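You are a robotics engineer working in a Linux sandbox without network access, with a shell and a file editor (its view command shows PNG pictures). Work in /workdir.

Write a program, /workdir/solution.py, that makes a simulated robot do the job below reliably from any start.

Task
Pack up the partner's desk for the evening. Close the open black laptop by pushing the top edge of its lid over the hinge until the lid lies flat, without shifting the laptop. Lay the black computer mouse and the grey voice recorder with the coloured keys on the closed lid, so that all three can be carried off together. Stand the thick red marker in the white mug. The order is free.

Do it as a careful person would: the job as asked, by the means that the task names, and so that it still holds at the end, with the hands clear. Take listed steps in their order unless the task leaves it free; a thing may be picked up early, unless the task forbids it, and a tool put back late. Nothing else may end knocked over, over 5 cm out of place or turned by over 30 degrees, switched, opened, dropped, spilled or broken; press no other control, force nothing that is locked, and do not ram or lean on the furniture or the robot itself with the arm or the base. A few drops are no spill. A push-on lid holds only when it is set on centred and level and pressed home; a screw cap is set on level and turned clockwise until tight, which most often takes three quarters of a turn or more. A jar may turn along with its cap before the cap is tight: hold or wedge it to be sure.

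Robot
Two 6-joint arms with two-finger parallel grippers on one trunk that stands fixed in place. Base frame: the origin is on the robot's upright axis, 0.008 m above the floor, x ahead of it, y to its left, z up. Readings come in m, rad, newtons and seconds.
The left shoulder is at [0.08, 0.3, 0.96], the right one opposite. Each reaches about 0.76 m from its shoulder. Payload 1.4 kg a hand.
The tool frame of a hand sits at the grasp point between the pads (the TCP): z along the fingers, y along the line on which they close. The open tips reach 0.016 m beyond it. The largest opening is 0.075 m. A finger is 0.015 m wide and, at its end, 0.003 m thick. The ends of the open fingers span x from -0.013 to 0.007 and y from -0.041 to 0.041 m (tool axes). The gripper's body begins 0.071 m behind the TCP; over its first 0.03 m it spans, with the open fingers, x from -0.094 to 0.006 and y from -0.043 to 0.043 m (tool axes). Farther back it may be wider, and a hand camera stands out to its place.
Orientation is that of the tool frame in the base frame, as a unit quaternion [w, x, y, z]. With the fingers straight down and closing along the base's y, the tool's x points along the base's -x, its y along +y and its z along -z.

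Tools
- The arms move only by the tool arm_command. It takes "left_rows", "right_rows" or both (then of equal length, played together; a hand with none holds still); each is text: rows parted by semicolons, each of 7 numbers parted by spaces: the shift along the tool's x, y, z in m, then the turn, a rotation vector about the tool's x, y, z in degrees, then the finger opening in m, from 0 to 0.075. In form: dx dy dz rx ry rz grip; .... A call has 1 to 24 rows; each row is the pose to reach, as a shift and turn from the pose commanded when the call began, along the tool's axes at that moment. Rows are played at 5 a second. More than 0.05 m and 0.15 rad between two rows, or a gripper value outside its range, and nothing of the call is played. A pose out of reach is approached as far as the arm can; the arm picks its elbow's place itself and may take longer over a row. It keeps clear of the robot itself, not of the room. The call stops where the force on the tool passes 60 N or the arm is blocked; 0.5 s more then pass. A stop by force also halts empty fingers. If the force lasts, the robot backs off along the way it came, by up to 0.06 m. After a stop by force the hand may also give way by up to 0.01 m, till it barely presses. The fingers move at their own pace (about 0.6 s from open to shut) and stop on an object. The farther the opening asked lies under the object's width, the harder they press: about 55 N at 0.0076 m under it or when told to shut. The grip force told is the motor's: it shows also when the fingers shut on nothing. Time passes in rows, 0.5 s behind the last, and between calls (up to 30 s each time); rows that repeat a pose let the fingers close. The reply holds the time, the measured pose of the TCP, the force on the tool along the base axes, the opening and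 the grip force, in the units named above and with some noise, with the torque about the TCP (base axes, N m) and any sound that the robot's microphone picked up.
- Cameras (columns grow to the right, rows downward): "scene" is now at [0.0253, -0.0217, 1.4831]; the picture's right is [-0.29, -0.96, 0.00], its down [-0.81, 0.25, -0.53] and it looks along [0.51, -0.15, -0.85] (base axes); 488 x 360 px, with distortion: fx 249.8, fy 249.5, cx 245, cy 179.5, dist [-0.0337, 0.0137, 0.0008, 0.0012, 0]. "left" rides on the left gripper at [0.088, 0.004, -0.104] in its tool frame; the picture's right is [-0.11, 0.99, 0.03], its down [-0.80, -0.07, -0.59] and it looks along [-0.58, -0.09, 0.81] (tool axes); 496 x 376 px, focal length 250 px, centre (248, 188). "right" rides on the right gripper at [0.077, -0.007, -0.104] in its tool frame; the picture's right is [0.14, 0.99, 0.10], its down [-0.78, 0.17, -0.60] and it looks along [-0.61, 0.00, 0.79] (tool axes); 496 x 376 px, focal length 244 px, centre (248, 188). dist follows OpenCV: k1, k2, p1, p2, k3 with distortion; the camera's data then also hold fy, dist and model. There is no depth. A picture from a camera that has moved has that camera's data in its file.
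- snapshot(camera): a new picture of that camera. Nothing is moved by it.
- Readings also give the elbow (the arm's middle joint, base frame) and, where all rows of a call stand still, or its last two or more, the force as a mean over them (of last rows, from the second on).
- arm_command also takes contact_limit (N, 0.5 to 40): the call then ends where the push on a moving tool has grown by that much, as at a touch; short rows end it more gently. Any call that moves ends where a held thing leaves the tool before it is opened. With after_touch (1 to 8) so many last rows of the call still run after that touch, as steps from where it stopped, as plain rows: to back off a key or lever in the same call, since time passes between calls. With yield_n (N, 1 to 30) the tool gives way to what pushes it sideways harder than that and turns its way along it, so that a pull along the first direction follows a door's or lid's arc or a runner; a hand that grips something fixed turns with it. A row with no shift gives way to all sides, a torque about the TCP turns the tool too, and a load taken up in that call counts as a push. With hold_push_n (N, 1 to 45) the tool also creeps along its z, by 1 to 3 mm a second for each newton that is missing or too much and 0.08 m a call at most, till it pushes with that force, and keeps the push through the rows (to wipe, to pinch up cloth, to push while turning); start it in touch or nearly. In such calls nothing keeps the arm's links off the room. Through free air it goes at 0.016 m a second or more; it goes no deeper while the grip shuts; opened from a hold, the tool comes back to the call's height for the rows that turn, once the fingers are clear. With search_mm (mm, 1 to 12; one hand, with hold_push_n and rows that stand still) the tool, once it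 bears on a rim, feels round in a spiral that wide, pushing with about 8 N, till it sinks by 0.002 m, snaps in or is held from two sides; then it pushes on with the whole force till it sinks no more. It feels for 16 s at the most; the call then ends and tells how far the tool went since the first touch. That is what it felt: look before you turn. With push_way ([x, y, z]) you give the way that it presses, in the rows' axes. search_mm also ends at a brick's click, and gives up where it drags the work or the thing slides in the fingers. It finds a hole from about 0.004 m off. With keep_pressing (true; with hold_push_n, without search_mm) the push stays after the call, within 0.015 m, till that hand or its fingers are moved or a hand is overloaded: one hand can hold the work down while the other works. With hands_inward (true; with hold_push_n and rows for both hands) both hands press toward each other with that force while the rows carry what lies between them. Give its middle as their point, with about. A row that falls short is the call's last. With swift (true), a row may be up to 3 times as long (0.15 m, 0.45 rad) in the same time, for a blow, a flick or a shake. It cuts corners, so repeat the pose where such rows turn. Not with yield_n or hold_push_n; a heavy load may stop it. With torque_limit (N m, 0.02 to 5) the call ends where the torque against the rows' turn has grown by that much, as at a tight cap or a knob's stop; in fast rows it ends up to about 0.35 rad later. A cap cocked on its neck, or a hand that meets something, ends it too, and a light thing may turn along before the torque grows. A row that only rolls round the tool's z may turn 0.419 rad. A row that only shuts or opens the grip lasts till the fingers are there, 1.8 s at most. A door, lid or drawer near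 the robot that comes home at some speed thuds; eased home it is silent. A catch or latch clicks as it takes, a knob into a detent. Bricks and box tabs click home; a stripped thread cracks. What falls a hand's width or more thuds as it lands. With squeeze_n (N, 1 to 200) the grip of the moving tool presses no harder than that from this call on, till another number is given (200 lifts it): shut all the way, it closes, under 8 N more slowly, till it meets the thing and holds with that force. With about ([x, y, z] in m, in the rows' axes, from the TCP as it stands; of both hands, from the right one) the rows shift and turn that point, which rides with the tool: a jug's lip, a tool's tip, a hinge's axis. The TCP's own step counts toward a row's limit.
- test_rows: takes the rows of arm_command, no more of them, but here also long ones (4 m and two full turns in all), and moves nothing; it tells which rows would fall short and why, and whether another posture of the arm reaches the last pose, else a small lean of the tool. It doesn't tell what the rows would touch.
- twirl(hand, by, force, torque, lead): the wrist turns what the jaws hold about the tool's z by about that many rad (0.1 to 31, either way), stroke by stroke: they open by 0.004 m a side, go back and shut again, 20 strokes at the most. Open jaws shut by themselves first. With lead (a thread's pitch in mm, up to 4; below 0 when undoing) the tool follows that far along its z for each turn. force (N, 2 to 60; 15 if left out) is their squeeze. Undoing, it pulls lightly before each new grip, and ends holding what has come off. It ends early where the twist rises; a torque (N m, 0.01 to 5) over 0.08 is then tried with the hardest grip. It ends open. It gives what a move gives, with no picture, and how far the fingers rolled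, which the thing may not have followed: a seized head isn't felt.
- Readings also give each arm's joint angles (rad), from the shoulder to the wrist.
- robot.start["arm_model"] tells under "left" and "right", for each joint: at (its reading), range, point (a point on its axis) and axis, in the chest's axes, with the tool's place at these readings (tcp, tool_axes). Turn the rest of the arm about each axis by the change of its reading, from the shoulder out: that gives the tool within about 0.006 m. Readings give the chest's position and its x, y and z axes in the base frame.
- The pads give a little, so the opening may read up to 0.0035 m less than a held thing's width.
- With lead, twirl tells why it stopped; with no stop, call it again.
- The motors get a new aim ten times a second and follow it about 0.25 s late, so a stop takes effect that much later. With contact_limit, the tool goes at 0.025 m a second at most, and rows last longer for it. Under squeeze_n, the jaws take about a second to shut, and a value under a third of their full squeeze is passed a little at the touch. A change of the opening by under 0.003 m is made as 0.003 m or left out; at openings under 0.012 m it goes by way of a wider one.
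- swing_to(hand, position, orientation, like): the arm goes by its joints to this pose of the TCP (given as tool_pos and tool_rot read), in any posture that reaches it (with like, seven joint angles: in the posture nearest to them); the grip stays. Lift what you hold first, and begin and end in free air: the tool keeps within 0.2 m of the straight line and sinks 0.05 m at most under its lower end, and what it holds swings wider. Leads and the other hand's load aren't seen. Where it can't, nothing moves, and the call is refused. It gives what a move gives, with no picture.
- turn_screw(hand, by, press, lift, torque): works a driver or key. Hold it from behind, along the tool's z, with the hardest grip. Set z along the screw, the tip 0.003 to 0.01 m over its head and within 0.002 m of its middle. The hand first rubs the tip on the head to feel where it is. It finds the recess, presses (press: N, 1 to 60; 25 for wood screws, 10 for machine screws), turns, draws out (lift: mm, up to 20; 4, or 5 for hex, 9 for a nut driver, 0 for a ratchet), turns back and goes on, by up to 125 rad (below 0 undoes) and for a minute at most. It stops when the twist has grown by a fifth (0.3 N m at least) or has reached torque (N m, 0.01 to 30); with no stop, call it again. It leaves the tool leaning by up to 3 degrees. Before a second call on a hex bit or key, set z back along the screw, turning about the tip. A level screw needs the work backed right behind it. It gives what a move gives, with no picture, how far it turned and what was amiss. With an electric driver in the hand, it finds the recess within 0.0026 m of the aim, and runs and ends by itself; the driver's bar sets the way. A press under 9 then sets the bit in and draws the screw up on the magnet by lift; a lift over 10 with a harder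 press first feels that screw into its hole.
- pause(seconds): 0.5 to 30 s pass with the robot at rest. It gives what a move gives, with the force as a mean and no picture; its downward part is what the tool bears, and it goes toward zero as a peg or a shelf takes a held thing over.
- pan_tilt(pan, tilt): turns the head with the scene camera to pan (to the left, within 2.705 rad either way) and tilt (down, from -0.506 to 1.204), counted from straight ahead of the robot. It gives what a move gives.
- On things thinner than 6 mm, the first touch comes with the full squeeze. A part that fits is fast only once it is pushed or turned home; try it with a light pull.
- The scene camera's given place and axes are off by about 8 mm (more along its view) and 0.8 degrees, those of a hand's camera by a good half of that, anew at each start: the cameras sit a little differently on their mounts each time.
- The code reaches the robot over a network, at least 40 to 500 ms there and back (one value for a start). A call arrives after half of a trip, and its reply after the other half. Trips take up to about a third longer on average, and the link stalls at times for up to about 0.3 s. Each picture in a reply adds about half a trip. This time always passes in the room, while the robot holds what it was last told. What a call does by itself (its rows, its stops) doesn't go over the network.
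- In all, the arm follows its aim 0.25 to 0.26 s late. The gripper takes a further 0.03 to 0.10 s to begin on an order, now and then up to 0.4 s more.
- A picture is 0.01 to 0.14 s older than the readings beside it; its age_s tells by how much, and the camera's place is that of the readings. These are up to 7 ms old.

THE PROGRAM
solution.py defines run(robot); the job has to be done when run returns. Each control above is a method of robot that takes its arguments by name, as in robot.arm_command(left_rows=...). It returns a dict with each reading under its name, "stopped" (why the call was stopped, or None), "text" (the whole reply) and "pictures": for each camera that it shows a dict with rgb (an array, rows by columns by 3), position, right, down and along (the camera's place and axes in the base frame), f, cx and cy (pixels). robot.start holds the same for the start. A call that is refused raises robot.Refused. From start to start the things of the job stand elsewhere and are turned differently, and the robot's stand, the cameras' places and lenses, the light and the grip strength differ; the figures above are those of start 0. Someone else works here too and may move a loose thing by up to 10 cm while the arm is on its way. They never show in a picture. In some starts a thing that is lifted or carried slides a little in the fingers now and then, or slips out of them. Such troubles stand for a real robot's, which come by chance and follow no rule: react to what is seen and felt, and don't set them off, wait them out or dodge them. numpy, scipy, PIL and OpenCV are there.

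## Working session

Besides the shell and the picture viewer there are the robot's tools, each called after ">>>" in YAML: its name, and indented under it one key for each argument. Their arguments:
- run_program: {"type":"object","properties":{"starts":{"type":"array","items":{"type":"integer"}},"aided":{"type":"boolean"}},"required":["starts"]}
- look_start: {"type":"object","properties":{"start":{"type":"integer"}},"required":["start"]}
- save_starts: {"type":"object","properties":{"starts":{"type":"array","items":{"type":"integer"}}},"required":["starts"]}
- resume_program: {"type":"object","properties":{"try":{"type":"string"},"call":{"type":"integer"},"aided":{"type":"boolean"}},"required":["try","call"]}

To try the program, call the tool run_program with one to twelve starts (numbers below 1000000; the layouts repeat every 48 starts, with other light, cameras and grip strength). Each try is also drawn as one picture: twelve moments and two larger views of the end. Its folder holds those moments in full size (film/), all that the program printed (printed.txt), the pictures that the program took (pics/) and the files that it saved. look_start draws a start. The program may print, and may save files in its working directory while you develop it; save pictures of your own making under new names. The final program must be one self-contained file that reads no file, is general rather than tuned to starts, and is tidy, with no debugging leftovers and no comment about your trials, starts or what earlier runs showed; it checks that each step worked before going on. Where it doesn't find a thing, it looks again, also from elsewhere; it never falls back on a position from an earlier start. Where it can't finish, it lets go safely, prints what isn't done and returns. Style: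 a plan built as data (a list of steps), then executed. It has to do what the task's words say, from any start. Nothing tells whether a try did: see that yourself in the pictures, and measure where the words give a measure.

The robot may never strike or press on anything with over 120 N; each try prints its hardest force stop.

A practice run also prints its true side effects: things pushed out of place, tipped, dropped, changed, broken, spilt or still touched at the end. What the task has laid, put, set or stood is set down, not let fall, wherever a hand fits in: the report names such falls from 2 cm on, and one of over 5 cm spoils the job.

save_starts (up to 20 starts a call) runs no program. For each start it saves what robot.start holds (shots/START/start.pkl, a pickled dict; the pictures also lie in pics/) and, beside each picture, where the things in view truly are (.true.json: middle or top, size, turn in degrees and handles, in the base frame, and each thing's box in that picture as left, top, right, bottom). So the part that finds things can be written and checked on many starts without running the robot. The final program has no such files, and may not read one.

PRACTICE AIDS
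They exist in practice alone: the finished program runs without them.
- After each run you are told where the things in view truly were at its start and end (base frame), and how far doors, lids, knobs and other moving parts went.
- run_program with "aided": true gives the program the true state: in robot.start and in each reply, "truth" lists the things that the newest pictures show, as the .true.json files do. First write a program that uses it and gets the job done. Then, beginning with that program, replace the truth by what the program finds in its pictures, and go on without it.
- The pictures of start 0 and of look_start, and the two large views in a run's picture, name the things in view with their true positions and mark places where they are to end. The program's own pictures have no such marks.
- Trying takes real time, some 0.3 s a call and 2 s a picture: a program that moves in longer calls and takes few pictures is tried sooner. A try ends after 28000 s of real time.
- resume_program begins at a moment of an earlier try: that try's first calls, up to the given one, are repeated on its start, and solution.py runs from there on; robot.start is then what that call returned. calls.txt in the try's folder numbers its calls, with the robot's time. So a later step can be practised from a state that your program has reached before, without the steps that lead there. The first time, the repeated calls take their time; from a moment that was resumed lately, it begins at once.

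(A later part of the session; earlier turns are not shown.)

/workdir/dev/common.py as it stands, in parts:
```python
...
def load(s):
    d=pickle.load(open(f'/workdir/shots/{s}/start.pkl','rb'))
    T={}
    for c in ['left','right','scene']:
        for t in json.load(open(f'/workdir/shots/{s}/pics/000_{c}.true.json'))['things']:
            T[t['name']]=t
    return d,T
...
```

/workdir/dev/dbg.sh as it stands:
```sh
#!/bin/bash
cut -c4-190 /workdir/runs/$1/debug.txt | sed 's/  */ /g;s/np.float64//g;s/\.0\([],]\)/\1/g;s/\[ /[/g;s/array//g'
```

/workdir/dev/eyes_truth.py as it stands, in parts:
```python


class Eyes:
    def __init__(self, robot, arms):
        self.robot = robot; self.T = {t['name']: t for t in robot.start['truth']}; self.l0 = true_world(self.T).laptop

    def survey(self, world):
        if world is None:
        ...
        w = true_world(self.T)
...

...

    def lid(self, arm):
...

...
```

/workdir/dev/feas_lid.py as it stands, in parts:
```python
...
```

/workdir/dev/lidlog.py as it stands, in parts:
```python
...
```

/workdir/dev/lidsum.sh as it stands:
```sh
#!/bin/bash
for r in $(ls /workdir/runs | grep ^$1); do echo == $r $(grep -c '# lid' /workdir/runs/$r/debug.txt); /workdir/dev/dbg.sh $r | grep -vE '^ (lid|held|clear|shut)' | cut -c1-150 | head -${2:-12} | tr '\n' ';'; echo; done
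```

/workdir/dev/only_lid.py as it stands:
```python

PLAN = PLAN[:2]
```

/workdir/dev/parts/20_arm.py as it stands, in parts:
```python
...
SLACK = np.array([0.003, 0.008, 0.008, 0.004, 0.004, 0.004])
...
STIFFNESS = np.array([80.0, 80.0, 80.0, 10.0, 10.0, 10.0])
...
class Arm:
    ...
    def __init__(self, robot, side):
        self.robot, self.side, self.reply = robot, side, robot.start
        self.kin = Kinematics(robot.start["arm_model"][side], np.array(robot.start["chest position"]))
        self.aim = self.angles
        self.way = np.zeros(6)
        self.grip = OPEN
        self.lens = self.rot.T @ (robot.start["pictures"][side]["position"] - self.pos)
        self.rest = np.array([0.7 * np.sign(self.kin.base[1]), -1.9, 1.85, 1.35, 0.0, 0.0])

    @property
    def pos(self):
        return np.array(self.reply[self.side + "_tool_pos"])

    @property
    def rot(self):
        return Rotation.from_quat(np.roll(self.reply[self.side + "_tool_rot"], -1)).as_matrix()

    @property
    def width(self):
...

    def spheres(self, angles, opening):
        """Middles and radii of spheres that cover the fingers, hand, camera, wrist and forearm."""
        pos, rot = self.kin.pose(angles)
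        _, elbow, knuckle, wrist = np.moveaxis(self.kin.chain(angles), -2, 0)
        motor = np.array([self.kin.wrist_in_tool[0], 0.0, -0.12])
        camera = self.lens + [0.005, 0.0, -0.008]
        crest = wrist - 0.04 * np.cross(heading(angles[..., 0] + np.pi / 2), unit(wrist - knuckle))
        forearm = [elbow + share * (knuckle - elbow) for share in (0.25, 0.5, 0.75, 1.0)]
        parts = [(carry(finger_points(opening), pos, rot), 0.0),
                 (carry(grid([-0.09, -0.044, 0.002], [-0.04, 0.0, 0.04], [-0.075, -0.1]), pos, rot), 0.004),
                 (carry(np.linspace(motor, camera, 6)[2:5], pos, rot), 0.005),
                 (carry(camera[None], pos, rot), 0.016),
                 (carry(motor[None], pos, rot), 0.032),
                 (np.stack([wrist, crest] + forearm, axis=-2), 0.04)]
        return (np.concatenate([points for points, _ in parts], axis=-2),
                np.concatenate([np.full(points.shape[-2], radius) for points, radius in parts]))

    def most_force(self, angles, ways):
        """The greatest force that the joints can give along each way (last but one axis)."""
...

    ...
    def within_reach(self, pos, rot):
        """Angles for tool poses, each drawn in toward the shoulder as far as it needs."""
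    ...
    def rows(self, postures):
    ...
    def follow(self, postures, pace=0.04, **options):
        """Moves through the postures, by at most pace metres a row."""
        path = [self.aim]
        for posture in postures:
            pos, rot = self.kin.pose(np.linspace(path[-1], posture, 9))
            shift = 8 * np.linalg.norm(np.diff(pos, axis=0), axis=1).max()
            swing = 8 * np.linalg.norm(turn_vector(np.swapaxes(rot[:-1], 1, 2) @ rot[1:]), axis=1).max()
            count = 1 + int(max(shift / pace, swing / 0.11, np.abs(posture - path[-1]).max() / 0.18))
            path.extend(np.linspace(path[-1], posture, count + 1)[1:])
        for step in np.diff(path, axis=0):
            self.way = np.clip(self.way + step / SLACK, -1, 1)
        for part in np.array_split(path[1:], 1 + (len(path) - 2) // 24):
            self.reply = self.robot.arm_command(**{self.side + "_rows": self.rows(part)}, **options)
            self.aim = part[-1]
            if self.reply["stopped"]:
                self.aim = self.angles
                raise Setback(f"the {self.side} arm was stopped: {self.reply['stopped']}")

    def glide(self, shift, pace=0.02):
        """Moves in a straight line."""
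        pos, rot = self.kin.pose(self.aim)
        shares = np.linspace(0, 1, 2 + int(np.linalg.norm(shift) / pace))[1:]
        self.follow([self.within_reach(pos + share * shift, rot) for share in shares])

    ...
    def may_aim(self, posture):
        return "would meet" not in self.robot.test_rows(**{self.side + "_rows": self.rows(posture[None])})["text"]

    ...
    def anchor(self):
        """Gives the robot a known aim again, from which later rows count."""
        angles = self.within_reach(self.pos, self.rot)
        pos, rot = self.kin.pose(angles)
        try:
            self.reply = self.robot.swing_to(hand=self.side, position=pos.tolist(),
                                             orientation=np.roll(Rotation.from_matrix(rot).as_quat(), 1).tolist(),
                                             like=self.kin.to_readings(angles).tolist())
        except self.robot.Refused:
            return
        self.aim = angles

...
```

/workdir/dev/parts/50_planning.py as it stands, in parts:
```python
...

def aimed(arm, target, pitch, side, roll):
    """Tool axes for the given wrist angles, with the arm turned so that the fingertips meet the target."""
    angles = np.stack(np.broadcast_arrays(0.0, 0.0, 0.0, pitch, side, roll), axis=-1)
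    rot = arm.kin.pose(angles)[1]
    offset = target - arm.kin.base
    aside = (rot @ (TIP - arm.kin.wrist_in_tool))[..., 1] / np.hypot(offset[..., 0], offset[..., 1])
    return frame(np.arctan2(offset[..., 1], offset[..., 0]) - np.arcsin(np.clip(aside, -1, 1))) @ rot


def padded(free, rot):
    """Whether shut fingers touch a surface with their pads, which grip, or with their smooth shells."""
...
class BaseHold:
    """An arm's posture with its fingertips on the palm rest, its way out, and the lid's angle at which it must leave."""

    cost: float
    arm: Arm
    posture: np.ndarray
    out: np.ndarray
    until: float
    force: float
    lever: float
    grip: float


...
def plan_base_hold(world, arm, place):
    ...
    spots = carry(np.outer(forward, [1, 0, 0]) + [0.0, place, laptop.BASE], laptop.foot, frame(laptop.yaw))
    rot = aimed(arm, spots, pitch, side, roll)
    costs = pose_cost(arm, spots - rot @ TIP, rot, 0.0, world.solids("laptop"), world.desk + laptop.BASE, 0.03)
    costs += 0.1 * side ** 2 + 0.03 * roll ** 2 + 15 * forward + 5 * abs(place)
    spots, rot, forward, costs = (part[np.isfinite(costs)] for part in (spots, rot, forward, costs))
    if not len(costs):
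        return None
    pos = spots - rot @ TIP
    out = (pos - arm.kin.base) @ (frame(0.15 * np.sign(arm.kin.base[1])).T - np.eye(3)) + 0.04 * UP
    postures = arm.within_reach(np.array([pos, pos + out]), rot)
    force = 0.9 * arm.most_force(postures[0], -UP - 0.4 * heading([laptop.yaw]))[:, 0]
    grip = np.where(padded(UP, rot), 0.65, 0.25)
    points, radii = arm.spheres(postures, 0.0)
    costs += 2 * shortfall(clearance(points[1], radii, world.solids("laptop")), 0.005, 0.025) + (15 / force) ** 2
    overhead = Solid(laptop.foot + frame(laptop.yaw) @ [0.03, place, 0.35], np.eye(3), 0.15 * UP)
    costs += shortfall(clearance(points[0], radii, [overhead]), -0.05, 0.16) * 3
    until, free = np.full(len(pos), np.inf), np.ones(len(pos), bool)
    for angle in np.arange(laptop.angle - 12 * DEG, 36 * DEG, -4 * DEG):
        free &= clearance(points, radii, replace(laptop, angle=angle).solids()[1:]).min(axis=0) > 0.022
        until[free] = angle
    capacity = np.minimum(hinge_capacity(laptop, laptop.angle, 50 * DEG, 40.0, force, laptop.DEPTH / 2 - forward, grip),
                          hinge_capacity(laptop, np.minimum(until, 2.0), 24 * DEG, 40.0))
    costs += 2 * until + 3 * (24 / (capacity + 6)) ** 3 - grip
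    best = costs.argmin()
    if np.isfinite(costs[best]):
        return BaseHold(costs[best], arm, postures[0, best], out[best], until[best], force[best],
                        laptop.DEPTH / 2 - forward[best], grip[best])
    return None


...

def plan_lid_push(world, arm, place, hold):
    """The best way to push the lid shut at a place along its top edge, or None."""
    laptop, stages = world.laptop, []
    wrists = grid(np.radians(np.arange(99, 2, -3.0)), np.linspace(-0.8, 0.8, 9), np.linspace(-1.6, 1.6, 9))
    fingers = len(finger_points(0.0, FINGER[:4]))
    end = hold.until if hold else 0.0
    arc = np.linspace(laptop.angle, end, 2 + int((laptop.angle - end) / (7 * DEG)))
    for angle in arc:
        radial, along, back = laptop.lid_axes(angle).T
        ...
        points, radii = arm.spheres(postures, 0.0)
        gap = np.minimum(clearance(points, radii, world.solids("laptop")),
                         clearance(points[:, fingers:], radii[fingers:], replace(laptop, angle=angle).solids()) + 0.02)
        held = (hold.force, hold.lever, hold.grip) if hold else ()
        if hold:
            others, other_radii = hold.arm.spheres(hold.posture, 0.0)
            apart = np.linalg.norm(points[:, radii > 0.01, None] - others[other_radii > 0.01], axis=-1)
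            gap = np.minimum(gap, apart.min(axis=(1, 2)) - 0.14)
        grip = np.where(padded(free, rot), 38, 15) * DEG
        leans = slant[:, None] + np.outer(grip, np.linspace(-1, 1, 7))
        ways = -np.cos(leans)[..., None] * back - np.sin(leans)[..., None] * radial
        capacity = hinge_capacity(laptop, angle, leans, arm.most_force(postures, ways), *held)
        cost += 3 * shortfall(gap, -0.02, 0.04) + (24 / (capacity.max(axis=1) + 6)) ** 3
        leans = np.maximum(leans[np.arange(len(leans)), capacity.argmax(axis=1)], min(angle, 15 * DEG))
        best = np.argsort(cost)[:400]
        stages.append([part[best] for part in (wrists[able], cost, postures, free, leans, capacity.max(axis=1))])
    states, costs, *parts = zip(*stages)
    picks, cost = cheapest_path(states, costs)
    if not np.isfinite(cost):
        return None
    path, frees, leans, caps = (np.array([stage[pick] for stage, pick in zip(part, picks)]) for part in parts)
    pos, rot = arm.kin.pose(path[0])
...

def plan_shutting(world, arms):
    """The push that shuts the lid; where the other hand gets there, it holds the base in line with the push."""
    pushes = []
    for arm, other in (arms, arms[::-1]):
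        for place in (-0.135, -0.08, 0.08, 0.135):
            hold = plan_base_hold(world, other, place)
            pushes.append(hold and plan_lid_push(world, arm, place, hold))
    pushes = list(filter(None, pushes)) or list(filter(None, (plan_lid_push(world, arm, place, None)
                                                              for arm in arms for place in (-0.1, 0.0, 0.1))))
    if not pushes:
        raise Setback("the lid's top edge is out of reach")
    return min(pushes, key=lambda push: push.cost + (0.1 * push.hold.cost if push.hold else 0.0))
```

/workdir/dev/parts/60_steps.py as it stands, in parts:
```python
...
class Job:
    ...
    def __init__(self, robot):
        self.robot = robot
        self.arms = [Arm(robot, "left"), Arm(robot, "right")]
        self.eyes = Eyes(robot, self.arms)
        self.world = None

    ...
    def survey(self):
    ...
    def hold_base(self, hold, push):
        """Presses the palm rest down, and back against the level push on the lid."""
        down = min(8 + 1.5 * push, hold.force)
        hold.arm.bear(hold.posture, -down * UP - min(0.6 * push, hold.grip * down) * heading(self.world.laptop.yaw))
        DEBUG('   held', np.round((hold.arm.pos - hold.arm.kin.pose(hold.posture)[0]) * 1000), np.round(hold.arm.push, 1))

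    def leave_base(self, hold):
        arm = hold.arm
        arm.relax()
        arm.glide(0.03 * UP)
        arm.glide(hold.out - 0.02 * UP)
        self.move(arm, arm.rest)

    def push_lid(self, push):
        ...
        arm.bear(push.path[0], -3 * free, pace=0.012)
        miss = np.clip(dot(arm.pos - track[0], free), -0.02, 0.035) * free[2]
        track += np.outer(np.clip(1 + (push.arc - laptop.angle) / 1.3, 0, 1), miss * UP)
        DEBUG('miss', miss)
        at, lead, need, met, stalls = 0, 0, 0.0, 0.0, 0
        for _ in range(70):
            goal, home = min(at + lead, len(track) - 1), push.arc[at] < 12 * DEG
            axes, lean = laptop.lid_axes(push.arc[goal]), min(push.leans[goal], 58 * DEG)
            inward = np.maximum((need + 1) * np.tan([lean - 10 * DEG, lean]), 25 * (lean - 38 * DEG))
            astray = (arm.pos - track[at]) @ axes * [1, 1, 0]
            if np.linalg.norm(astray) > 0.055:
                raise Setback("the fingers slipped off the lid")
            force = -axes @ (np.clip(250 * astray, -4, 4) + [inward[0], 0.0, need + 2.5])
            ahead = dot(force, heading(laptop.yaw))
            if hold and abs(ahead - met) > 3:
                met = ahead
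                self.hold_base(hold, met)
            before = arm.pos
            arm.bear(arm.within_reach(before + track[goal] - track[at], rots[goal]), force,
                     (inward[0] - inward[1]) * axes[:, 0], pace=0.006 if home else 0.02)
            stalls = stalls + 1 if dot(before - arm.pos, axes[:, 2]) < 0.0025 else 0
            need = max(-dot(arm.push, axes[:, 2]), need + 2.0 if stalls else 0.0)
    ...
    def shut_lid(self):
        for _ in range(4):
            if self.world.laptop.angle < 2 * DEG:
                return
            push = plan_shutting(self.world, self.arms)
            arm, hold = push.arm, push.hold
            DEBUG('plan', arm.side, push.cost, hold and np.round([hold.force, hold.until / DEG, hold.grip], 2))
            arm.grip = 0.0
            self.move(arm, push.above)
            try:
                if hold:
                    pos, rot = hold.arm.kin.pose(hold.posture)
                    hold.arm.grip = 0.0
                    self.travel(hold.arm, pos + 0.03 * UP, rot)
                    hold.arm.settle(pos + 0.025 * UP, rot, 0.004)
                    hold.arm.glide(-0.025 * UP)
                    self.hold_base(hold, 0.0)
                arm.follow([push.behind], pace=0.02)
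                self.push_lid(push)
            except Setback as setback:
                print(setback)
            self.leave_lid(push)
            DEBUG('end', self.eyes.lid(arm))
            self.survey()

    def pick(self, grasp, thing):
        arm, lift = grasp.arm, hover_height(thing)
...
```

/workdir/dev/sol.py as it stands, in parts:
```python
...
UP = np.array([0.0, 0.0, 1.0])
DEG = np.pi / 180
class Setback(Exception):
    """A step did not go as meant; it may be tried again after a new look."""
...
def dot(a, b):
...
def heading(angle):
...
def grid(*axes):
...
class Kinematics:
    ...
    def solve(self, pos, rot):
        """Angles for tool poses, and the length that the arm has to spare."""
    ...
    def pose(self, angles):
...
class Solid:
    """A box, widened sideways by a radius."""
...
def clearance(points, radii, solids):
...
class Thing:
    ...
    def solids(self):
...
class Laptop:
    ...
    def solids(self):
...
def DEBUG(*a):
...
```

```bash
cd /workdir/dev && python3 - <<'E'
from common import *
log=pickle.load(open('../runs/015_start16/log.pkl','rb'))
for i in list(range(36,48))+list(range(132,140)):
    n,kw,r=log[i]
    if n=='arm_command': print(i,list(kw)[0][0],r['stopped'] and 'STOP',r['left_force'],r['right_force'],np.round(np.array(r['right_tool_pos'])*1000),np.round(np.array(r['right_joint angles'])[[0,1,3,4,5]],2),r['time'])
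E
python3 lidlog.py 015_start16 28 43
```

```text
36 l None [-10.5, 1.0, 21.6] [17.8, 0.1, 9.7] [721. -76. 984.] [0.36 0.96 0.87 0.09 1.73] 46.5
38 r None [-11.3, 1.5, 21.0] [15.9, -2.6, 9.5] [717. -76. 984.] [0.37 0.96 0.86 0.13 1.73] 47.7
40 l None [-13.8, 3.2, 23.1] [15.4, -3.8, 9.4] [717. -76. 984.] [0.37 0.96 0.86 0.13 1.73] 48.6
42 r None [-11.3, 0.8, 21.4] [15.3, -4.6, 7.8] [709. -73. 987.] [0.38 0.93 0.89 0.14 1.74] 49.5
44 r STOP [-0.6, -0.7, 0.8] [-0.6, 0.3, -0.7] [655. -54. 932.] [0.42 0.92 0.92 0.39 1.69] 50.9
45 r None [-0.6, 0.0, 1.4] [-0.2, 0.1, -2.4] [655. -55. 933.] [0.42 0.92 0.92 0.39 1.69] 51.7
46 r None [-0.6, -0.1, 0.6] [-11.2, -5.0, -2.3] [678. -56. 969.] [0.4  1.08 0.48 0.64 1.68] 52.9
47 r None [-1.8, 0.6, 0.5] [1.2, 0.5, -2.8] [667. -61. 986.] [0.4  1.13 0.29 0.82 1.68] 54.1
132 r None [-2.6, 1.0, 6.3] [17.0, 0.0, 7.1] [712. -78. 988.] [0.37 0.92 0.9  0.12 1.73] 186.2
134 l None [-6.0, 1.7, 6.8] [14.1, -0.5, 7.7] [712. -78. 988.] [0.37 0.92 0.9  0.12 1.73] 187.1
136 r None [-5.7, 2.6, 7.7] [8.0, -2.7, 5.4] [707. -77. 989.] [0.37 0.91 0.89 0.16 1.72] 188.2
138 r STOP [0.8, -1.0, 0.0] [0.7, 1.1, -1.1] [642. -55. 910.] [0.43 0.91 1.   0.38 1.68] 189.8
139 r None [-0.2, -0.4, 0.7] [0.6, 0.8, -1.5] [642. -55. 911.] [0.43 0.9  1.   0.38 1.68] 190.6
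28 105.0 tip 235 -134 39 F -7 0 -9 rd -8 -2 -8 lag 4 4 5 20 -5 1 n -0.04 -0.25 0.97
32 105.0 tip 232 -135 34 F -10 -0 -11 rd -12 0 -11 lag 5 6 6 29 -6 2 n -0.05 -0.26 0.97
34 104.9 tip 231 -136 32 F -12 1 -16 rd -14 2 -17 lag 6 6 7 36 -7 2 n -0.06 -0.26 0.96
38 104.8 tip 229 -136 28 F -13 1 -19 rd -13 -1 -13 lag 7 7 8 42 -9 3 n -0.08 -0.26 0.96
42 104.7 tip 229 -138 20 F -14 -0 -19 rd -11 -4 -13 lag 8 7 7 42 -11 3 n -0.09 -0.26 0.96
```

```bash
cd /workdir/dev && python3 - <<'E'
p='parts/20_arm.py'; s=open(p).read()
s=s.replace('''        self.robot, self.side, self.reply = robot, side, robot.start
''','''        self.robot, self.side, self.reply, self.other = robot, side, robot.start, None
''')
old=s[s.index("    @property\n    def push("):s.index("    def spheres(")]
s=s.replace(old,'''    def force_toward(self, aim):
        """The force with which the tool pushes where it is, when the joints have this aim."""
        levers = self.kin.levers(self.angles) / (STIFFNESS * SLACK)[:, None]
        return np.linalg.lstsq(levers, (aim - self.angles) / SLACK, rcond=None)[0]

''')
old=s[s.index("            self.reply = self.robot.arm_command("):s.index("    def glide(")]
s=s.replace(old,'''            self.reply = self.other.reply = self.robot.arm_command(**{self.side + "_rows": self.rows(part)}, **options)
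            self.aim = part[-1]
            if self.reply["stopped"]:
                self.aim, self.other.aim = self.angles, self.other.angles
                raise Setback(self.reply["stopped"])
            if "out of reach" in self.reply["text"]:
                self.anchor()
                if np.linalg.norm(self.kin.pose(part[-1])[0] - self.pos) > 0.04:
                    raise Setback(f"the {self.side} arm did not get to where it was sent")

''')
s=s.replace('''return "would meet" not in self.robot.test_rows''','''return "fall short" not in self.robot.test_rows''')
s=s.replace('''        except self.robot.Refused:
            return
        self.aim = angles''','''        except self.robot.Refused:
            pass
        self.aim = angles''')
open(p,'w').write(s)

p='parts/50_planning.py'; s=open(p).read()
s=s.replace('''def aimed(''','''def way_out(world, arm):
    """The level shift of the hand after which it can rise most freely."""
    pos, rot = arm.kin.pose(arm.aim)
    far, way = grid([0.0, 0.03, 0.06, 0.1, 0.15], np.radians(np.arange(0, 360, 15))).T
    shifts = far[:, None] * heading(way)
    level = pos + np.linspace(shifts / 4, shifts, 4)
    path = np.concatenate([level, np.linspace(level[-1], level[-1] + 0.18 * UP, 7)])
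    gaps = np.minimum(clearance(*arm.spheres(arm.within_reach(path, rot), arm.width), world.solids()), 0.04)
    able = (far == 0) | (arm.kin.solve(level[-1], rot)[1] > 0)
    return shifts[np.where(able, gaps.min(axis=0) + gaps[4:].min(axis=0) - 0.1 * far, -1.0).argmax()]


def aimed(''')
s=s.replace("its way out, and the lid's angle","and the lid's angle").replace("    out: np.ndarray\n","")
old=s[s.index("    out = (pos - arm.kin.base)"):s.index("    overhead = Solid(")]
s=s.replace(old,'''    postures = arm.within_reach(np.array([pos, pos + 0.015 * UP]), rot)
    force = 0.9 * arm.most_force(postures[0], -UP - 0.4 * heading([laptop.yaw]))[:, 0]
    grip = np.where(padded(UP, rot), 0.6, 0.3)
    points, radii = arm.spheres(postures, 0.0)
    costs += (15 / force) ** 2
''')
s=s.replace("postures[0, best], out[best], until","postures[0, best], until")
s=s.replace("np.where(padded(free, rot), 38, 15) * DEG","np.where((slant > 0) & (dot(free, rot[..., 0]) < -0.8), 38 - 9 * caution, 12) * DEG")
s=s.replace("min(angle, 15 * DEG))","min(angle, 10 * DEG))")
s=s.replace("def plan_lid_push(world, arm, place, hold):","def plan_lid_push(world, arm, place, hold, caution):")
s=s.replace("def plan_shutting(world, arms):","def plan_shutting(world, arms, caution=0):").replace("place, hold))","place, hold, caution))").replace("place, None)\n","place, None, caution)\n")
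open(p,'w').write(s)

p='parts/60_steps.py'; s=open(p).read()
s=s.replace('''        self.eyes = Eyes''','''        self.arms[0].other, self.arms[1].other = self.arms[::-1]
        self.eyes = Eyes''')
s=s.replace("hold.arm.push","hold.arm.force_toward(hold.arm.aim)").replace("arm.push","arm.force_toward(arm.aim)")
s=s.replace('''        arm.glide(0.03 * UP)
        arm.glide(hold.out - 0.02 * UP)
''','''        arm.glide(0.03 * UP)
        arm.glide(way_out(self.world, arm))
''')
s=s.replace("np.maximum((need + 1) * np.tan([lean - 10 * DEG, lean]), 25 * (lean - 38 * DEG))","np.maximum((need + 2.5) * np.tan([lean - 6 * DEG, lean]), 25 * (lean - 38 * DEG))")
s=s.replace('''            force = -axes @ (np.clip(250 * astray, -4, 4) + [inward[0], 0.0, need + 2.5])
''','''            on_track = arm.pos - axes @ (astray - np.clip(astray, -0.006, 0.006))
            force = axes @ (arm.force_toward(arm.within_reach(on_track, arm.rot)) @ axes * [1, 1, 0] - [inward[0], 0.0, need + 2.5])
''')
s=s.replace('''        for _ in range(4):
            if self.world.laptop.angle < 2 * DEG:
                return
            push = plan_shutting(self.world, self.arms)''','''        caution = 0
        for _ in range(4):
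            angle = self.world.laptop.angle
            if angle < 2 * DEG:
                return
            push = plan_shutting(self.world, self.arms, min(caution, 2))''')
s=s.replace('''            DEBUG('end', self.eyes.lid(arm))
            self.survey()
''','''            DEBUG('end', self.eyes.lid(arm))
            self.survey()
            caution += self.world.laptop.angle > angle - 15 * DEG
''')
open(p,'w').write(s)
E
python3 build.py dev truth.py eyes_truth.py only_lid.py; python3 feas_lid.py 4 16 2 15 33 19 7
```

```text
4 3s r 1.21 min 14 | pitch 18 41 59 75 | side 21 33 22 -12 | roll -1 -48 | lean 49 50 27 10 | H 22N until 41 g0.60 [ 0.075 -0.08 ] 47
16 3s r 1.17 min 13 | pitch 18 24 59 75 | side 10 21 22 -1 | roll -1 -48 | lean 51 33 30 10 | H 24N until 37 g0.60 [ 0.075 -0.135] 61
2 1s r 1.66 min 12 | pitch 69 72 | side -23 -23 | roll 23 | lean 51 35 | H 14N until 73 g0.30 [0.055 0.135] 30
15 1s r 1.16 min 14 | pitch 69 69 48 | side -23 -23 -23 | roll -23 -23 | lean 47 27 12 | H 15N until 49 g0.30 [0.055 0.135] 35
33 1s r 1.41 min 12 | pitch 69 75 54 | side -23 -23 -23 | roll -23 -23 | lean 52 39 12 | H 14N until 61 g0.30 [0.075 0.135] 31
19 2s r 3.54 min 5 | pitch 89 86 60 51 45 45 | side 34 46 11 11 11 11 | roll -47 -47 -47 | lean 80 55 12 12 10 0 NOHOLD None None
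7 4s r 0.34 min 21 | pitch 88 88 88 73 | side -12 -12 -12 -13 | roll -26 -27 | lean 48 35 18 12 | H 29N until 37 g0.60 [0.075 0.135] 61
```

>>> run_program:
  starts: [4,7,16,15]
  aided: true

```text
start 4: the program ran to its end; ended at 281 s after 349 calls; force stops 0; side effects: partner laptop was pushed out of place; picture: runs/016_start4/film.png
truly, at the start (base frame, m): partner laptop lid middle [0.682, -0.181, 0.898], turned to 101.5 degrees (shut 0.0, open 105.0); computer mouse middle [0.642, 0.173, 0.776], turned 101.0 degrees; partner laptop middle [0.536, -0.175, 0.766], turned -92.0 degrees; voice recorder middle [0.458, 0.126, 0.769], turned 97.0 degrees; marker middle [0.517, 0.249, 0.767], turned -71.0 degrees; mug middle [0.624, 0.305, 0.806], turned 178.0 degrees; partner laptop print key middle [0.574, -0.326, 0.772], slid to -0.0 (shut 0.0, open 0.002); voice recorder record key middle [0.462, 0.127, 0.782], slid to -0.0 (shut 0.0, open 0.002); voice recorder stop key middle [0.483, 0.13, 0.782], slid to -0.0 (shut 0.0, open 0.002); voice recorder play key middle [0.505, 0.132, 0.782], slid to -0.0 (shut 0.0, open 0.002); partner laptop power key middle [0.628, -0.328, 0.772], slid to -0.0 (shut 0.0, open 0.002)
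truly, at the end (base frame, m): partner laptop lid middle [0.469, -0.173, 0.808], turned to 13.6 degrees (shut 0.0, open 105.0); computer mouse middle [0.642, 0.173, 0.776], turned 101.0 degrees; partner laptop middle [0.466, -0.172, 0.766], turned -107.0 degrees; voice recorder middle [0.458, 0.126, 0.769], turned 97.0 degrees; marker middle [0.517, 0.249, 0.767], turned -71.0 degrees; mug middle [0.624, 0.305, 0.806], turned 178.0 degrees; voice recorder record key middle [0.462, 0.127, 0.782], slid to -0.0 (shut 0.0, open 0.002)
truly, parts that move: partner laptop lid turns from 0 (shut) to 105 (open) degrees: 101.5 at the start, 13.6 to 101.5 on the way, 13.6 at the end; partner laptop print key slides from 0 (shut) to 2 (open) mm: -0 at the start, -0 to -0 on the way, -0 at the end; voice recorder record key slides from 0 (shut) to 2 (open) mm: -0 at the start, -0 to -0 on the way, -0 at the end; voice recorder stop key slides from 0 (shut) to 2 (open) mm: -0 at the start, -0 to -0 on the way, -0 at the end; voice recorder play key slides from 0 (shut) to 2 (open) mm: -0 at the start, -0 to -0 on the way, -0 at the end; partner laptop power key slides from 0 (shut) to 2 (open) mm: -0 at the start, -0 to -0 on the way, -0 at the end
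the fingers slipped off the lid

start 7: the program ran to its end; ended at 140 s after 156 calls; force stops 0; side effects: none; picture: runs/016_start7/film.png
truly, at the start (base frame, m): partner laptop lid middle [0.476, -0.271, 0.885], turned to 105.0 degrees (shut 0.0, open 105.0); computer mouse middle [0.591, 0.054, 0.767], turned -90.0 degrees; partner laptop middle [0.49, -0.119, 0.755], turned 175.0 degrees; voice recorder middle [0.408, 0.135, 0.758], turned 91.0 degrees; marker middle [0.416, 0.276, 0.756], turned 173.0 degrees; mug middle [0.549, 0.222, 0.795], turned 63.0 degrees; voice recorder record key middle [0.412, 0.135, 0.771], slid to -0.0 (shut 0.0, open 0.002); voice recorder stop key middle [0.434, 0.135, 0.771], slid to -0.0 (shut 0.0, open 0.002); voice recorder play key middle [0.456, 0.135, 0.771], slid to -0.0 (shut 0.0, open 0.002); partner laptop power key middle [0.332, -0.202, 0.762], slid to -0.0 (shut 0.0, open 0.002); partner laptop print key middle [0.337, -0.149, 0.762], slid to -0.0 (shut 0.0, open 0.002); summons sheet middle [0.777, 0.434, 0.748], its own corners [[0.626, 0.535, 0.748], [0.632, 0.325, 0.748], [0.928, 0.333, 0.748], [0.923, 0.543, 0.747]], 100% lying open
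truly, at the end (base frame, m): partner laptop lid middle [0.49, -0.118, 0.769], turned to -0.0 degrees (shut 0.0, open 105.0); computer mouse middle [0.591, 0.054, 0.767], turned -90.0 degrees; partner laptop middle [0.49, -0.119, 0.755], turned 175.0 degrees; voice recorder middle [0.408, 0.135, 0.758], turned 91.0 degrees; marker middle [0.416, 0.276, 0.756], turned 173.0 degrees; mug middle [0.549, 0.222, 0.795], turned 63.0 degrees; voice recorder record key middle [0.412, 0.135, 0.771], slid to -0.0 (shut 0.0, open 0.002); voice recorder stop key middle [0.434, 0.135, 0.771], slid to -0.0 (shut 0.0, open 0.002); voice recorder play key middle [0.456, 0.135, 0.771], slid to -0.0 (shut 0.0, open 0.002)
truly, parts that move: partner laptop lid turns from 0 (shut) to 105 (open) degrees: 105 at the start, -0 to 105 on the way, -0 at the end; voice recorder record key slides from 0 (shut) to 2 (open) mm: -0 at the start, -0 to -0 on the way, -0 at the end; voice recorder stop key slides from 0 (shut) to 2 (open) mm: -0 at the start, -0 to -0 on the way, -0 at the end; voice recorder play key slides from 0 (shut) to 2 (open) mm: -0 at the start, -0 to -0 on the way, -0 at the end; partner laptop power key slides from 0 (shut) to 2 (open) mm: -0 at the start, -0 to -0 on the way, -0 at the end; partner laptop print key slides from 0 (shut) to 2 (open) mm: -0 at the start, -0 to -0 on the way, -0 at the end

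start 16: the program ran to its end; ended at 308 s after 292 calls; force stops 0; side effects: partner laptop was pushed out of place; picture: runs/016_start16/film.png
truly, at the start (base frame, m): partner laptop lid middle [0.669, -0.204, 0.881], turned to 105.0 degrees (shut 0.0, open 105.0); computer mouse middle [0.607, 0.12, 0.762], turned 174.0 degrees; partner laptop middle [0.517, -0.194, 0.751], turned -94.0 degrees; voice recorder middle [0.425, 0.215, 0.755], turned -172.0 degrees; marker middle [0.396, 0.359, 0.753], turned -28.0 degrees; mug middle [0.546, 0.306, 0.791], turned 110.0 degrees; voice recorder play key middle [0.418, 0.262, 0.767], slid to -0.0 (shut 0.0, open 0.002); voice recorder stop key middle [0.421, 0.24, 0.767], slid to -0.0 (shut 0.0, open 0.002); voice recorder record key middle [0.424, 0.219, 0.767], slid to -0.0 (shut 0.0, open 0.002); partner laptop print key middle [0.55, -0.346, 0.758], slid to -0.0 (shut 0.0, open 0.002); partner laptop power key middle [0.603, -0.35, 0.758], slid to -0.0 (shut 0.0, open 0.002); court diary middle [0.825, 0.208, 0.784], turned -72.0 degrees; summons sheet middle [0.761, 0.52, 0.744], its own corners [[0.599, 0.602, 0.744], [0.63, 0.394, 0.744], [0.924, 0.439, 0.744], [0.892, 0.646, 0.744]], 100% lying open
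truly, at the end (base frame, m): partner laptop lid middle [0.618, -0.185, 0.883], turned to 102.2 degrees (shut 0.0, open 105.0); computer mouse middle [0.607, 0.12, 0.762], turned 174.0 degrees; partner laptop middle [0.473, -0.162, 0.751], turned -99.0 degrees; voice recorder middle [0.425, 0.215, 0.755], turned -172.0 degrees; marker middle [0.396, 0.359, 0.753], turned -28.0 degrees; mug middle [0.546, 0.306, 0.791], turned 110.0 degrees; voice recorder play key middle [0.418, 0.262, 0.767], slid to -0.0 (shut 0.0, open 0.002); voice recorder stop key middle [0.421, 0.24, 0.767], slid to -0.0 (shut 0.0, open 0.002); voice recorder record key middle [0.424, 0.219, 0.767], slid to -0.0 (shut 0.0, open 0.002); partner laptop print key middle [0.492, -0.316, 0.758], slid to -0.0 (shut 0.0, open 0.002); partner laptop power key middle [0.545, -0.325, 0.758], slid to -0.0 (shut 0.0, open 0.002)
truly, parts that move: partner laptop lid turns from 0 (shut) to 105 (open) degrees: 105 at the start, 102.2 to 105 on the way, 102.2 at the end; voice recorder play key slides from 0 (shut) to 2 (open) mm: -0 at the start, -0 to -0 on the way, -0 at the end; voice recorder stop key slides from 0 (shut) to 2 (open) mm: -0 at the start, -0 to -0 on the way, -0 at the end; voice recorder record key slides from 0 (shut) to 2 (open) mm: -0 at the start, -0 to -0 on the way, -0 at the end; partner laptop print key slides from 0 (shut) to 2 (open) mm: -0 at the start, -0 to -0 on the way, -0 at the end; partner laptop power key slides from 0 (shut) to 2 (open) mm: -0 at the start, -0 to -0 on the way, -0 at the end
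the fingers slipped off the lid

start 15: the program ran to its end; ended at 262 s after 253 calls; force stops 0; side effects: none; picture: runs/016_start15/film.png
truly, at the start (base frame, m): partner laptop lid middle [0.519, -0.221, 0.892], turned to 101.0 degrees (shut 0.0, open 105.0); computer mouse middle [0.679, 0.148, 0.771], turned -156.0 degrees; partner laptop middle [0.656, -0.173, 0.76], turned 109.0 degrees; voice recorder middle [0.589, 0.135, 0.763], turned -8.0 degrees; marker middle [0.519, 0.171, 0.761], turned -86.0 degrees; mug middle [0.644, 0.323, 0.8], turned 28.0 degrees; partner laptop power key middle [0.515, -0.064, 0.767], slid to -0.0 (shut 0.0, open 0.002); voice recorder play key middle [0.583, 0.087, 0.776], slid to -0.0 (shut 0.0, open 0.002); partner laptop print key middle [0.566, -0.047, 0.767], slid to -0.0 (shut 0.0, open 0.002)
truly, at the end (base frame, m): partner laptop lid middle [0.647, -0.177, 0.823], turned to 24.1 degrees (shut 0.0, open 105.0); computer mouse middle [0.679, 0.148, 0.771], turned -156.0 degrees; partner laptop middle [0.656, -0.173, 0.76], turned 109.0 degrees; voice recorder middle [0.589, 0.135, 0.763], turned -8.0 degrees; marker middle [0.519, 0.171, 0.761], turned -86.0 degrees; mug middle [0.644, 0.323, 0.8], turned 28.0 degrees
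truly, parts that move: partner laptop lid turns from 0 (shut) to 105 (open) degrees: 101 at the start, 24.1 to 101 on the way, 24.1 at the end; partner laptop power key slides from 0 (shut) to 2 (open) mm: -0 at the start, -0 to -0 on the way, -0 at the end; voice recorder play key slides from 0 (shut) to 2 (open) mm: -0 at the start, -0 to -0 on the way, -0 at the end; partner laptop print key slides from 0 (shut) to 2 (open) mm: -0 at the start, -0 to -0 on the way, -0 at the end
```

```bash
cd /workdir/dev && ./lidsum.sh 016 16
```

```text
== 016_start15 79
 plan right 1.156 [15.3 49. 0.3]; miss -0.0034; end (66, [0, 0], 0, 0); plan right 0.6762 [15.29 50. 0.3 ]; miss 0.0035; end (50.4, [0, 0], 0, 0); plan right 1.1792 None; miss 0.0038; end (28.7, [0, 0], 0, 0); plan right 0.7351 None; miss 0.0059; end (24.1, [0, 0], 0, 0);
== 016_start16 64
 plan right 1.1725 [24.35 37. 0.6 ]; miss 0.0103; fingers slipped off the lid; end (104.2, [0, 0], 0, 0); plan right 1.1635 [17.84 44.2 0.6 ]; miss 0.0108; end (103.7, [-71, 22], -13, 0); plan right 0.7024 [20.87 39.7 0.6 ]; miss 0.0132; end (102.8, [-45, 32], -5, 0); plan right 0.882 [19.81 42.8 0.6 ]; miss 0.0117; end (102.2, [-44, 32], -5, 0);
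== 016_start4 89
 plan right 1.2076 [22.37 41.5 0.6 ]; miss 0.0336; fingers slipped off the lid; end (101.4, [0, 0], 0, 0); plan right 1.2137 [17.78 45.4 0.6 ]; miss 0.0322; end (99.8, [-64, 4], -13, 0); plan right 0.7819 [20.09 39.8 0.6 ]; miss 0.0235; end (43.8, [-64, 4], -13, 0); plan right 0.1831 None; miss 0.0011; end (13.6, [-70, 3], -15, 0);
== 016_start7 50
 plan right 0.3371 [28.71 37. 0.6 ]; miss -0.0016; end (36.8, [0, 0], 0, 0); plan right 0.2286 None; miss 0.0007; end (-0, [0, 0], 0, 0);
```

```bash
cd /workdir/dev && ./dbg.sh 016_start4 | awk '/plan/{n++} n==1||n==2' | cut -c1-80 | sed 's/\. / /g;s/\.\]/]/g' | head -48;  python3 lidlog.py 016_start4 300 345 | head -24
```

```text
 plan right 1.2076 [22.37 41.5 0.6 ]
 held [-2 2 -4] [0.1 -0.1 -8 ]
 miss 0.0336
 held [1 5 -5] [0.4 0.3 -10.9]
 lid 102 [11 -4] [-4 0 -4] 1 (101.5, [0, 0], 0, 0)
 held [7 9 -7] [-0.6 1 -13.4]
 lid 101 [17 -3] [-3 -1 -5] 0 (101.5, [0, 0], 0, 0)
 lid 99 [19 -4] [-4 -1 -6] 0 (101.5, [0, 0], 0, 0)
 lid 97 [21 -5] [-4 -1 -8] 0 (101.5, [0, 0], 0, 0)
 held [14 15 -7] [-0.1 1.1 -16.3]
 lid 95 [23 -6] [-7 -1 -9] 0 (101.4, [0, 0], 0, 0)
 lid 83 [22 -10] [1 0 -2] 0 (101.4, [0, 0], 0, 0)
 held [9 7 -6] [-2.3 0.8 -9.8]
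 lid 59 [-43 -21] [2 -0 -1] 0 (101.4, [0, 0], 0, 0)
 fingers slipped off the lid
 end (101.4, [0, 0], 0, 0)
 plan right 1.2137 [17.78 45.4 0.6 ]
 held [-1 -1 -3] [-0.6 0.6 -7.5]
 miss 0.0322
 held [7 6 -5] [-0.7 1.7 -11.1]
 lid 101 [6 1] [-6 0 -3] 1 (101.4, [0, 0], 0, 0)
 held [18 15 -7] [-1.2 2.2 -14.5]
 lid 101 [9 2] [-6 0 -6] 0 (101.4, [0, 0], 0, 0)
 lid 101 [9 1] [-9 0 -9] 1 (101.4, [0, 0], 0, 0)
 held [39 29 -7] [-1.1 2.1 -12.4]
 lid 101 [7 0] [-13 0 -12] 2 (101.3, [0, 0], 0, 0)
 held [50 37 -7] [-0.5 1.3 -12.5]
 lid 101 [4 -0] [-16 0 -14] 3 (101.2, [0, 0], 0, 0)
 lid 101 [2 -1] [-15 -0 -15] 4 (101.1, [0, -1], 0, 0)
 held [54 41 -7] [-0.2 1 -12.7]
 lid 99 [2 -1] [-14 -1 -12] 0 (101.1, [-7, 1], -2, 0)
 held [53 39 -7] [-0.9 0.8 -12.9]
 lid 97 [0 2] [-13 -1 -12] 0 (101, [-16, 2], -3, 0)
 lid 96 [-2 6] [-11 0 -15] 1 (101, [-16, 2], -3, 0)
 lid 93 [-2 7] [-13 -2 -12] 0 (100.9, [-24, 4], -5, 1)
 lid 90 [-4 11] [-13 -3 -13] 0 (100.9, [-31, 1], -7, 1)
 lid 87 [-6 20] [-14 -4 -14] 0 (100.9, [-41, 1], -9, 1)
 lid 84 [-8 25] [-13 -5 -16] 0 (100.8, [-51, 3], -11, 1)
 lid 80 [-10 29] [-14 -5 -16] 0 (100.8, [-60, 5], -12, 1)
 lid 81 [-9 32] [-16 -4 -19] 1 (100.8, [-60, 5], -12, 1)
 lid 80 [-10 34] [-15 -4 -16] 2 (100.7, [-60, 5], -12, 1)
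 held [56 40 -7] [-0.8 1.3 -12.5]
 lid 80 [-10 33] [-15 -4 -18] 3 (100.7, [-60, 5], -12, 1)
 lid 80 [-9 33] [-15 -3 -18] 4 (100.6, [-60, 5], -12, 1)
 held [56 40 -7] [-0.9 1.4 -12.5]
 lid 80 [-9 33] [-15 -3 -18] 5 (100.5, [-60, 5], -12, 1)
 lid 80 [-9 33] [-14 -3 -17] 6 (100.5, [-60, 5], -12, 1)
 held [56 40 -7] [-0.7 1.3 -12.5]
300 14.0 tip 202 96 14 F -10 0 -19 rd -10 1 -18 lag -1 6 5 10 -17 5 n -0.60 -0.72 -0.35
307 13.9 tip 202 97 13 F -5 1 -18 rd -4 2 -13 lag -1 5 5 13 -17 5 n -0.59 -0.71 -0.38
314 13.9 tip 202 97 13 F -6 1 -19 rd -4 2 -15 lag -1 5 5 14 -18 5 n -0.59 -0.71 -0.38
321 13.8 tip 203 96 13 F -5 1 -19 rd -4 2 -14 lag -0 5 6 15 -18 6 n -0.59 -0.71 -0.39
328 13.8 tip 203 96 12 F -5 1 -20 rd -4 1 -16 lag -0 6 6 15 -19 6 n -0.59 -0.71 -0.39
336 13.7 tip 202 97 14 F -4 0 -17 rd -2 3 -11 lag -0 6 5 13 -17 5 n -0.59 -0.71 -0.39
344 13.6 tip 203 97 13 F -4 1 -18 rd -3 2 -14 lag -0 6 4 16 -17 6 n -0.60 -0.70 -0.39
345 13.6 tip 200 97 21 F -1 -1 -1 rd 0 2 -2 lag 0 1 1 -0 -2 1 n -0.60 -0.71 -0.37
```

```bash
cd /workdir/dev && python3 lidlog.py 016_start15 55 90 | head -14; python3 lidlog.py 016_start15 225 250 | head -12
```

```text
56 71.4 tip 177 127 6 F -4 -0 -21 rd -4 -2 -22 lag -2 7 1 -34 9 -3 n 0.51 0.54 -0.67
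60 70.5 tip 172 125 6 F -4 -0 -23 rd -11 -0 -14 lag -2 7 1 -37 10 -3 n 0.49 0.54 -0.68
62 69.4 tip 164 123 5 F -4 -1 -24 rd -4 -1 -23 lag -2 7 1 -40 10 -4 n 0.48 0.54 -0.69
64 68.1 tip 158 120 5 F -3 -1 -25 rd -12 -0 -14 lag -2 8 0 -41 11 -4 n 0.46 0.53 -0.71
68 67.1 tip 153 118 5 F -3 -1 -26 rd -8 -2 -21 lag -3 8 0 -43 10 -5 n 0.45 0.53 -0.72
70 67.0 tip 153 117 5 F -1 -1 -27 rd -8 -0 -20 lag -2 7 -0 -47 11 -4 n 0.44 0.54 -0.72
74 66.9 tip 152 118 4 F -1 -1 -27 rd -10 -0 -19 lag -2 7 -1 -46 11 -5 n 0.44 0.54 -0.72
76 66.8 tip 152 118 5 F -1 -1 -27 rd -9 -0 -20 lag -2 7 -1 -46 10 -4 n 0.44 0.54 -0.72
80 66.1 tip 148 117 5 F -1 -1 -27 rd -12 -1 -16 lag -2 7 -1 -46 11 -5 n 0.41 0.53 -0.74
81 66.0 tip 146 120 11 F -0 -0 -2 rd 2 0 -4 lag -0 1 -0 -2 1 -0 n 0.42 0.54 -0.73
82 66.0 tip 160 119 28 F 0 -1 1 rd -3 -0 7 lag -0 -2 1 0 1 0 n 0.41 0.54 -0.74
83 66.0 tip 203 119 49 F -1 -0 -1 rd 9 -2 -8 lag -0 1 -0 0 1 0 n 0.40 0.53 -0.75
84 66.0 tip 24 -111 418 F 0 0 1 rd -2 1 2 lag -1 -1 1 1 0 -0 n 0.34 -0.78 -0.52
90 66.0 tip 159 -106 198 F -0 0 -1 rd -1 0 -1 lag 0 0 -0 0 -0 -0 n 0.20 -0.35 -0.91
225 28.4 tip 187 102 5 F -4 -0 -21 rd -7 -1 -20 lag -1 15 9 26 -9 5 n -0.24 -0.41 -0.88
227 28.0 tip 188 102 6 F -3 -0 -22 rd -6 -1 -21 lag -1 15 9 25 -9 5 n -0.25 -0.43 -0.87
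229 27.4 tip 189 102 7 F -3 -0 -22 rd -2 -0 -22 lag -1 15 9 25 -10 5 n -0.26 -0.44 -0.86
231 26.6 tip 189 102 7 F -2 -0 -22 rd -2 -1 -21 lag -1 15 9 25 -10 5 n -0.27 -0.44 -0.86
233 25.5 tip 189 102 7 F -3 -0 -21 rd -5 -1 -19 lag -1 14 8 26 -9 5 n -0.28 -0.46 -0.84
235 25.4 tip 188 102 6 F -3 -0 -22 rd -4 -1 -21 lag -1 16 8 27 -9 5 n -0.28 -0.46 -0.84
237 25.2 tip 189 102 7 F -3 -0 -22 rd -3 -1 -22 lag -1 15 8 26 -9 5 n -0.28 -0.46 -0.84
239 24.8 tip 188 102 6 F -3 -0 -22 rd -4 -1 -21 lag -1 15 8 27 -9 5 n -0.29 -0.47 -0.84
241 24.8 tip 187 102 6 F -3 -0 -22 rd -4 0 -21 lag -1 15 8 27 -9 5 n -0.29 -0.47 -0.84
243 24.6 tip 187 102 5 F -3 -0 -22 rd -5 0 -20 lag -1 15 8 27 -9 5 n -0.29 -0.47 -0.83
245 24.4 tip 189 102 7 F -3 -0 -22 rd -3 -0 -22 lag -1 15 8 27 -9 5 n -0.29 -0.48 -0.83
247 24.1 tip 189 102 7 F -2 -0 -22 rd 0 0 -23 lag -1 15 8 26 -9 5 n -0.29 -0.48 -0.83
```

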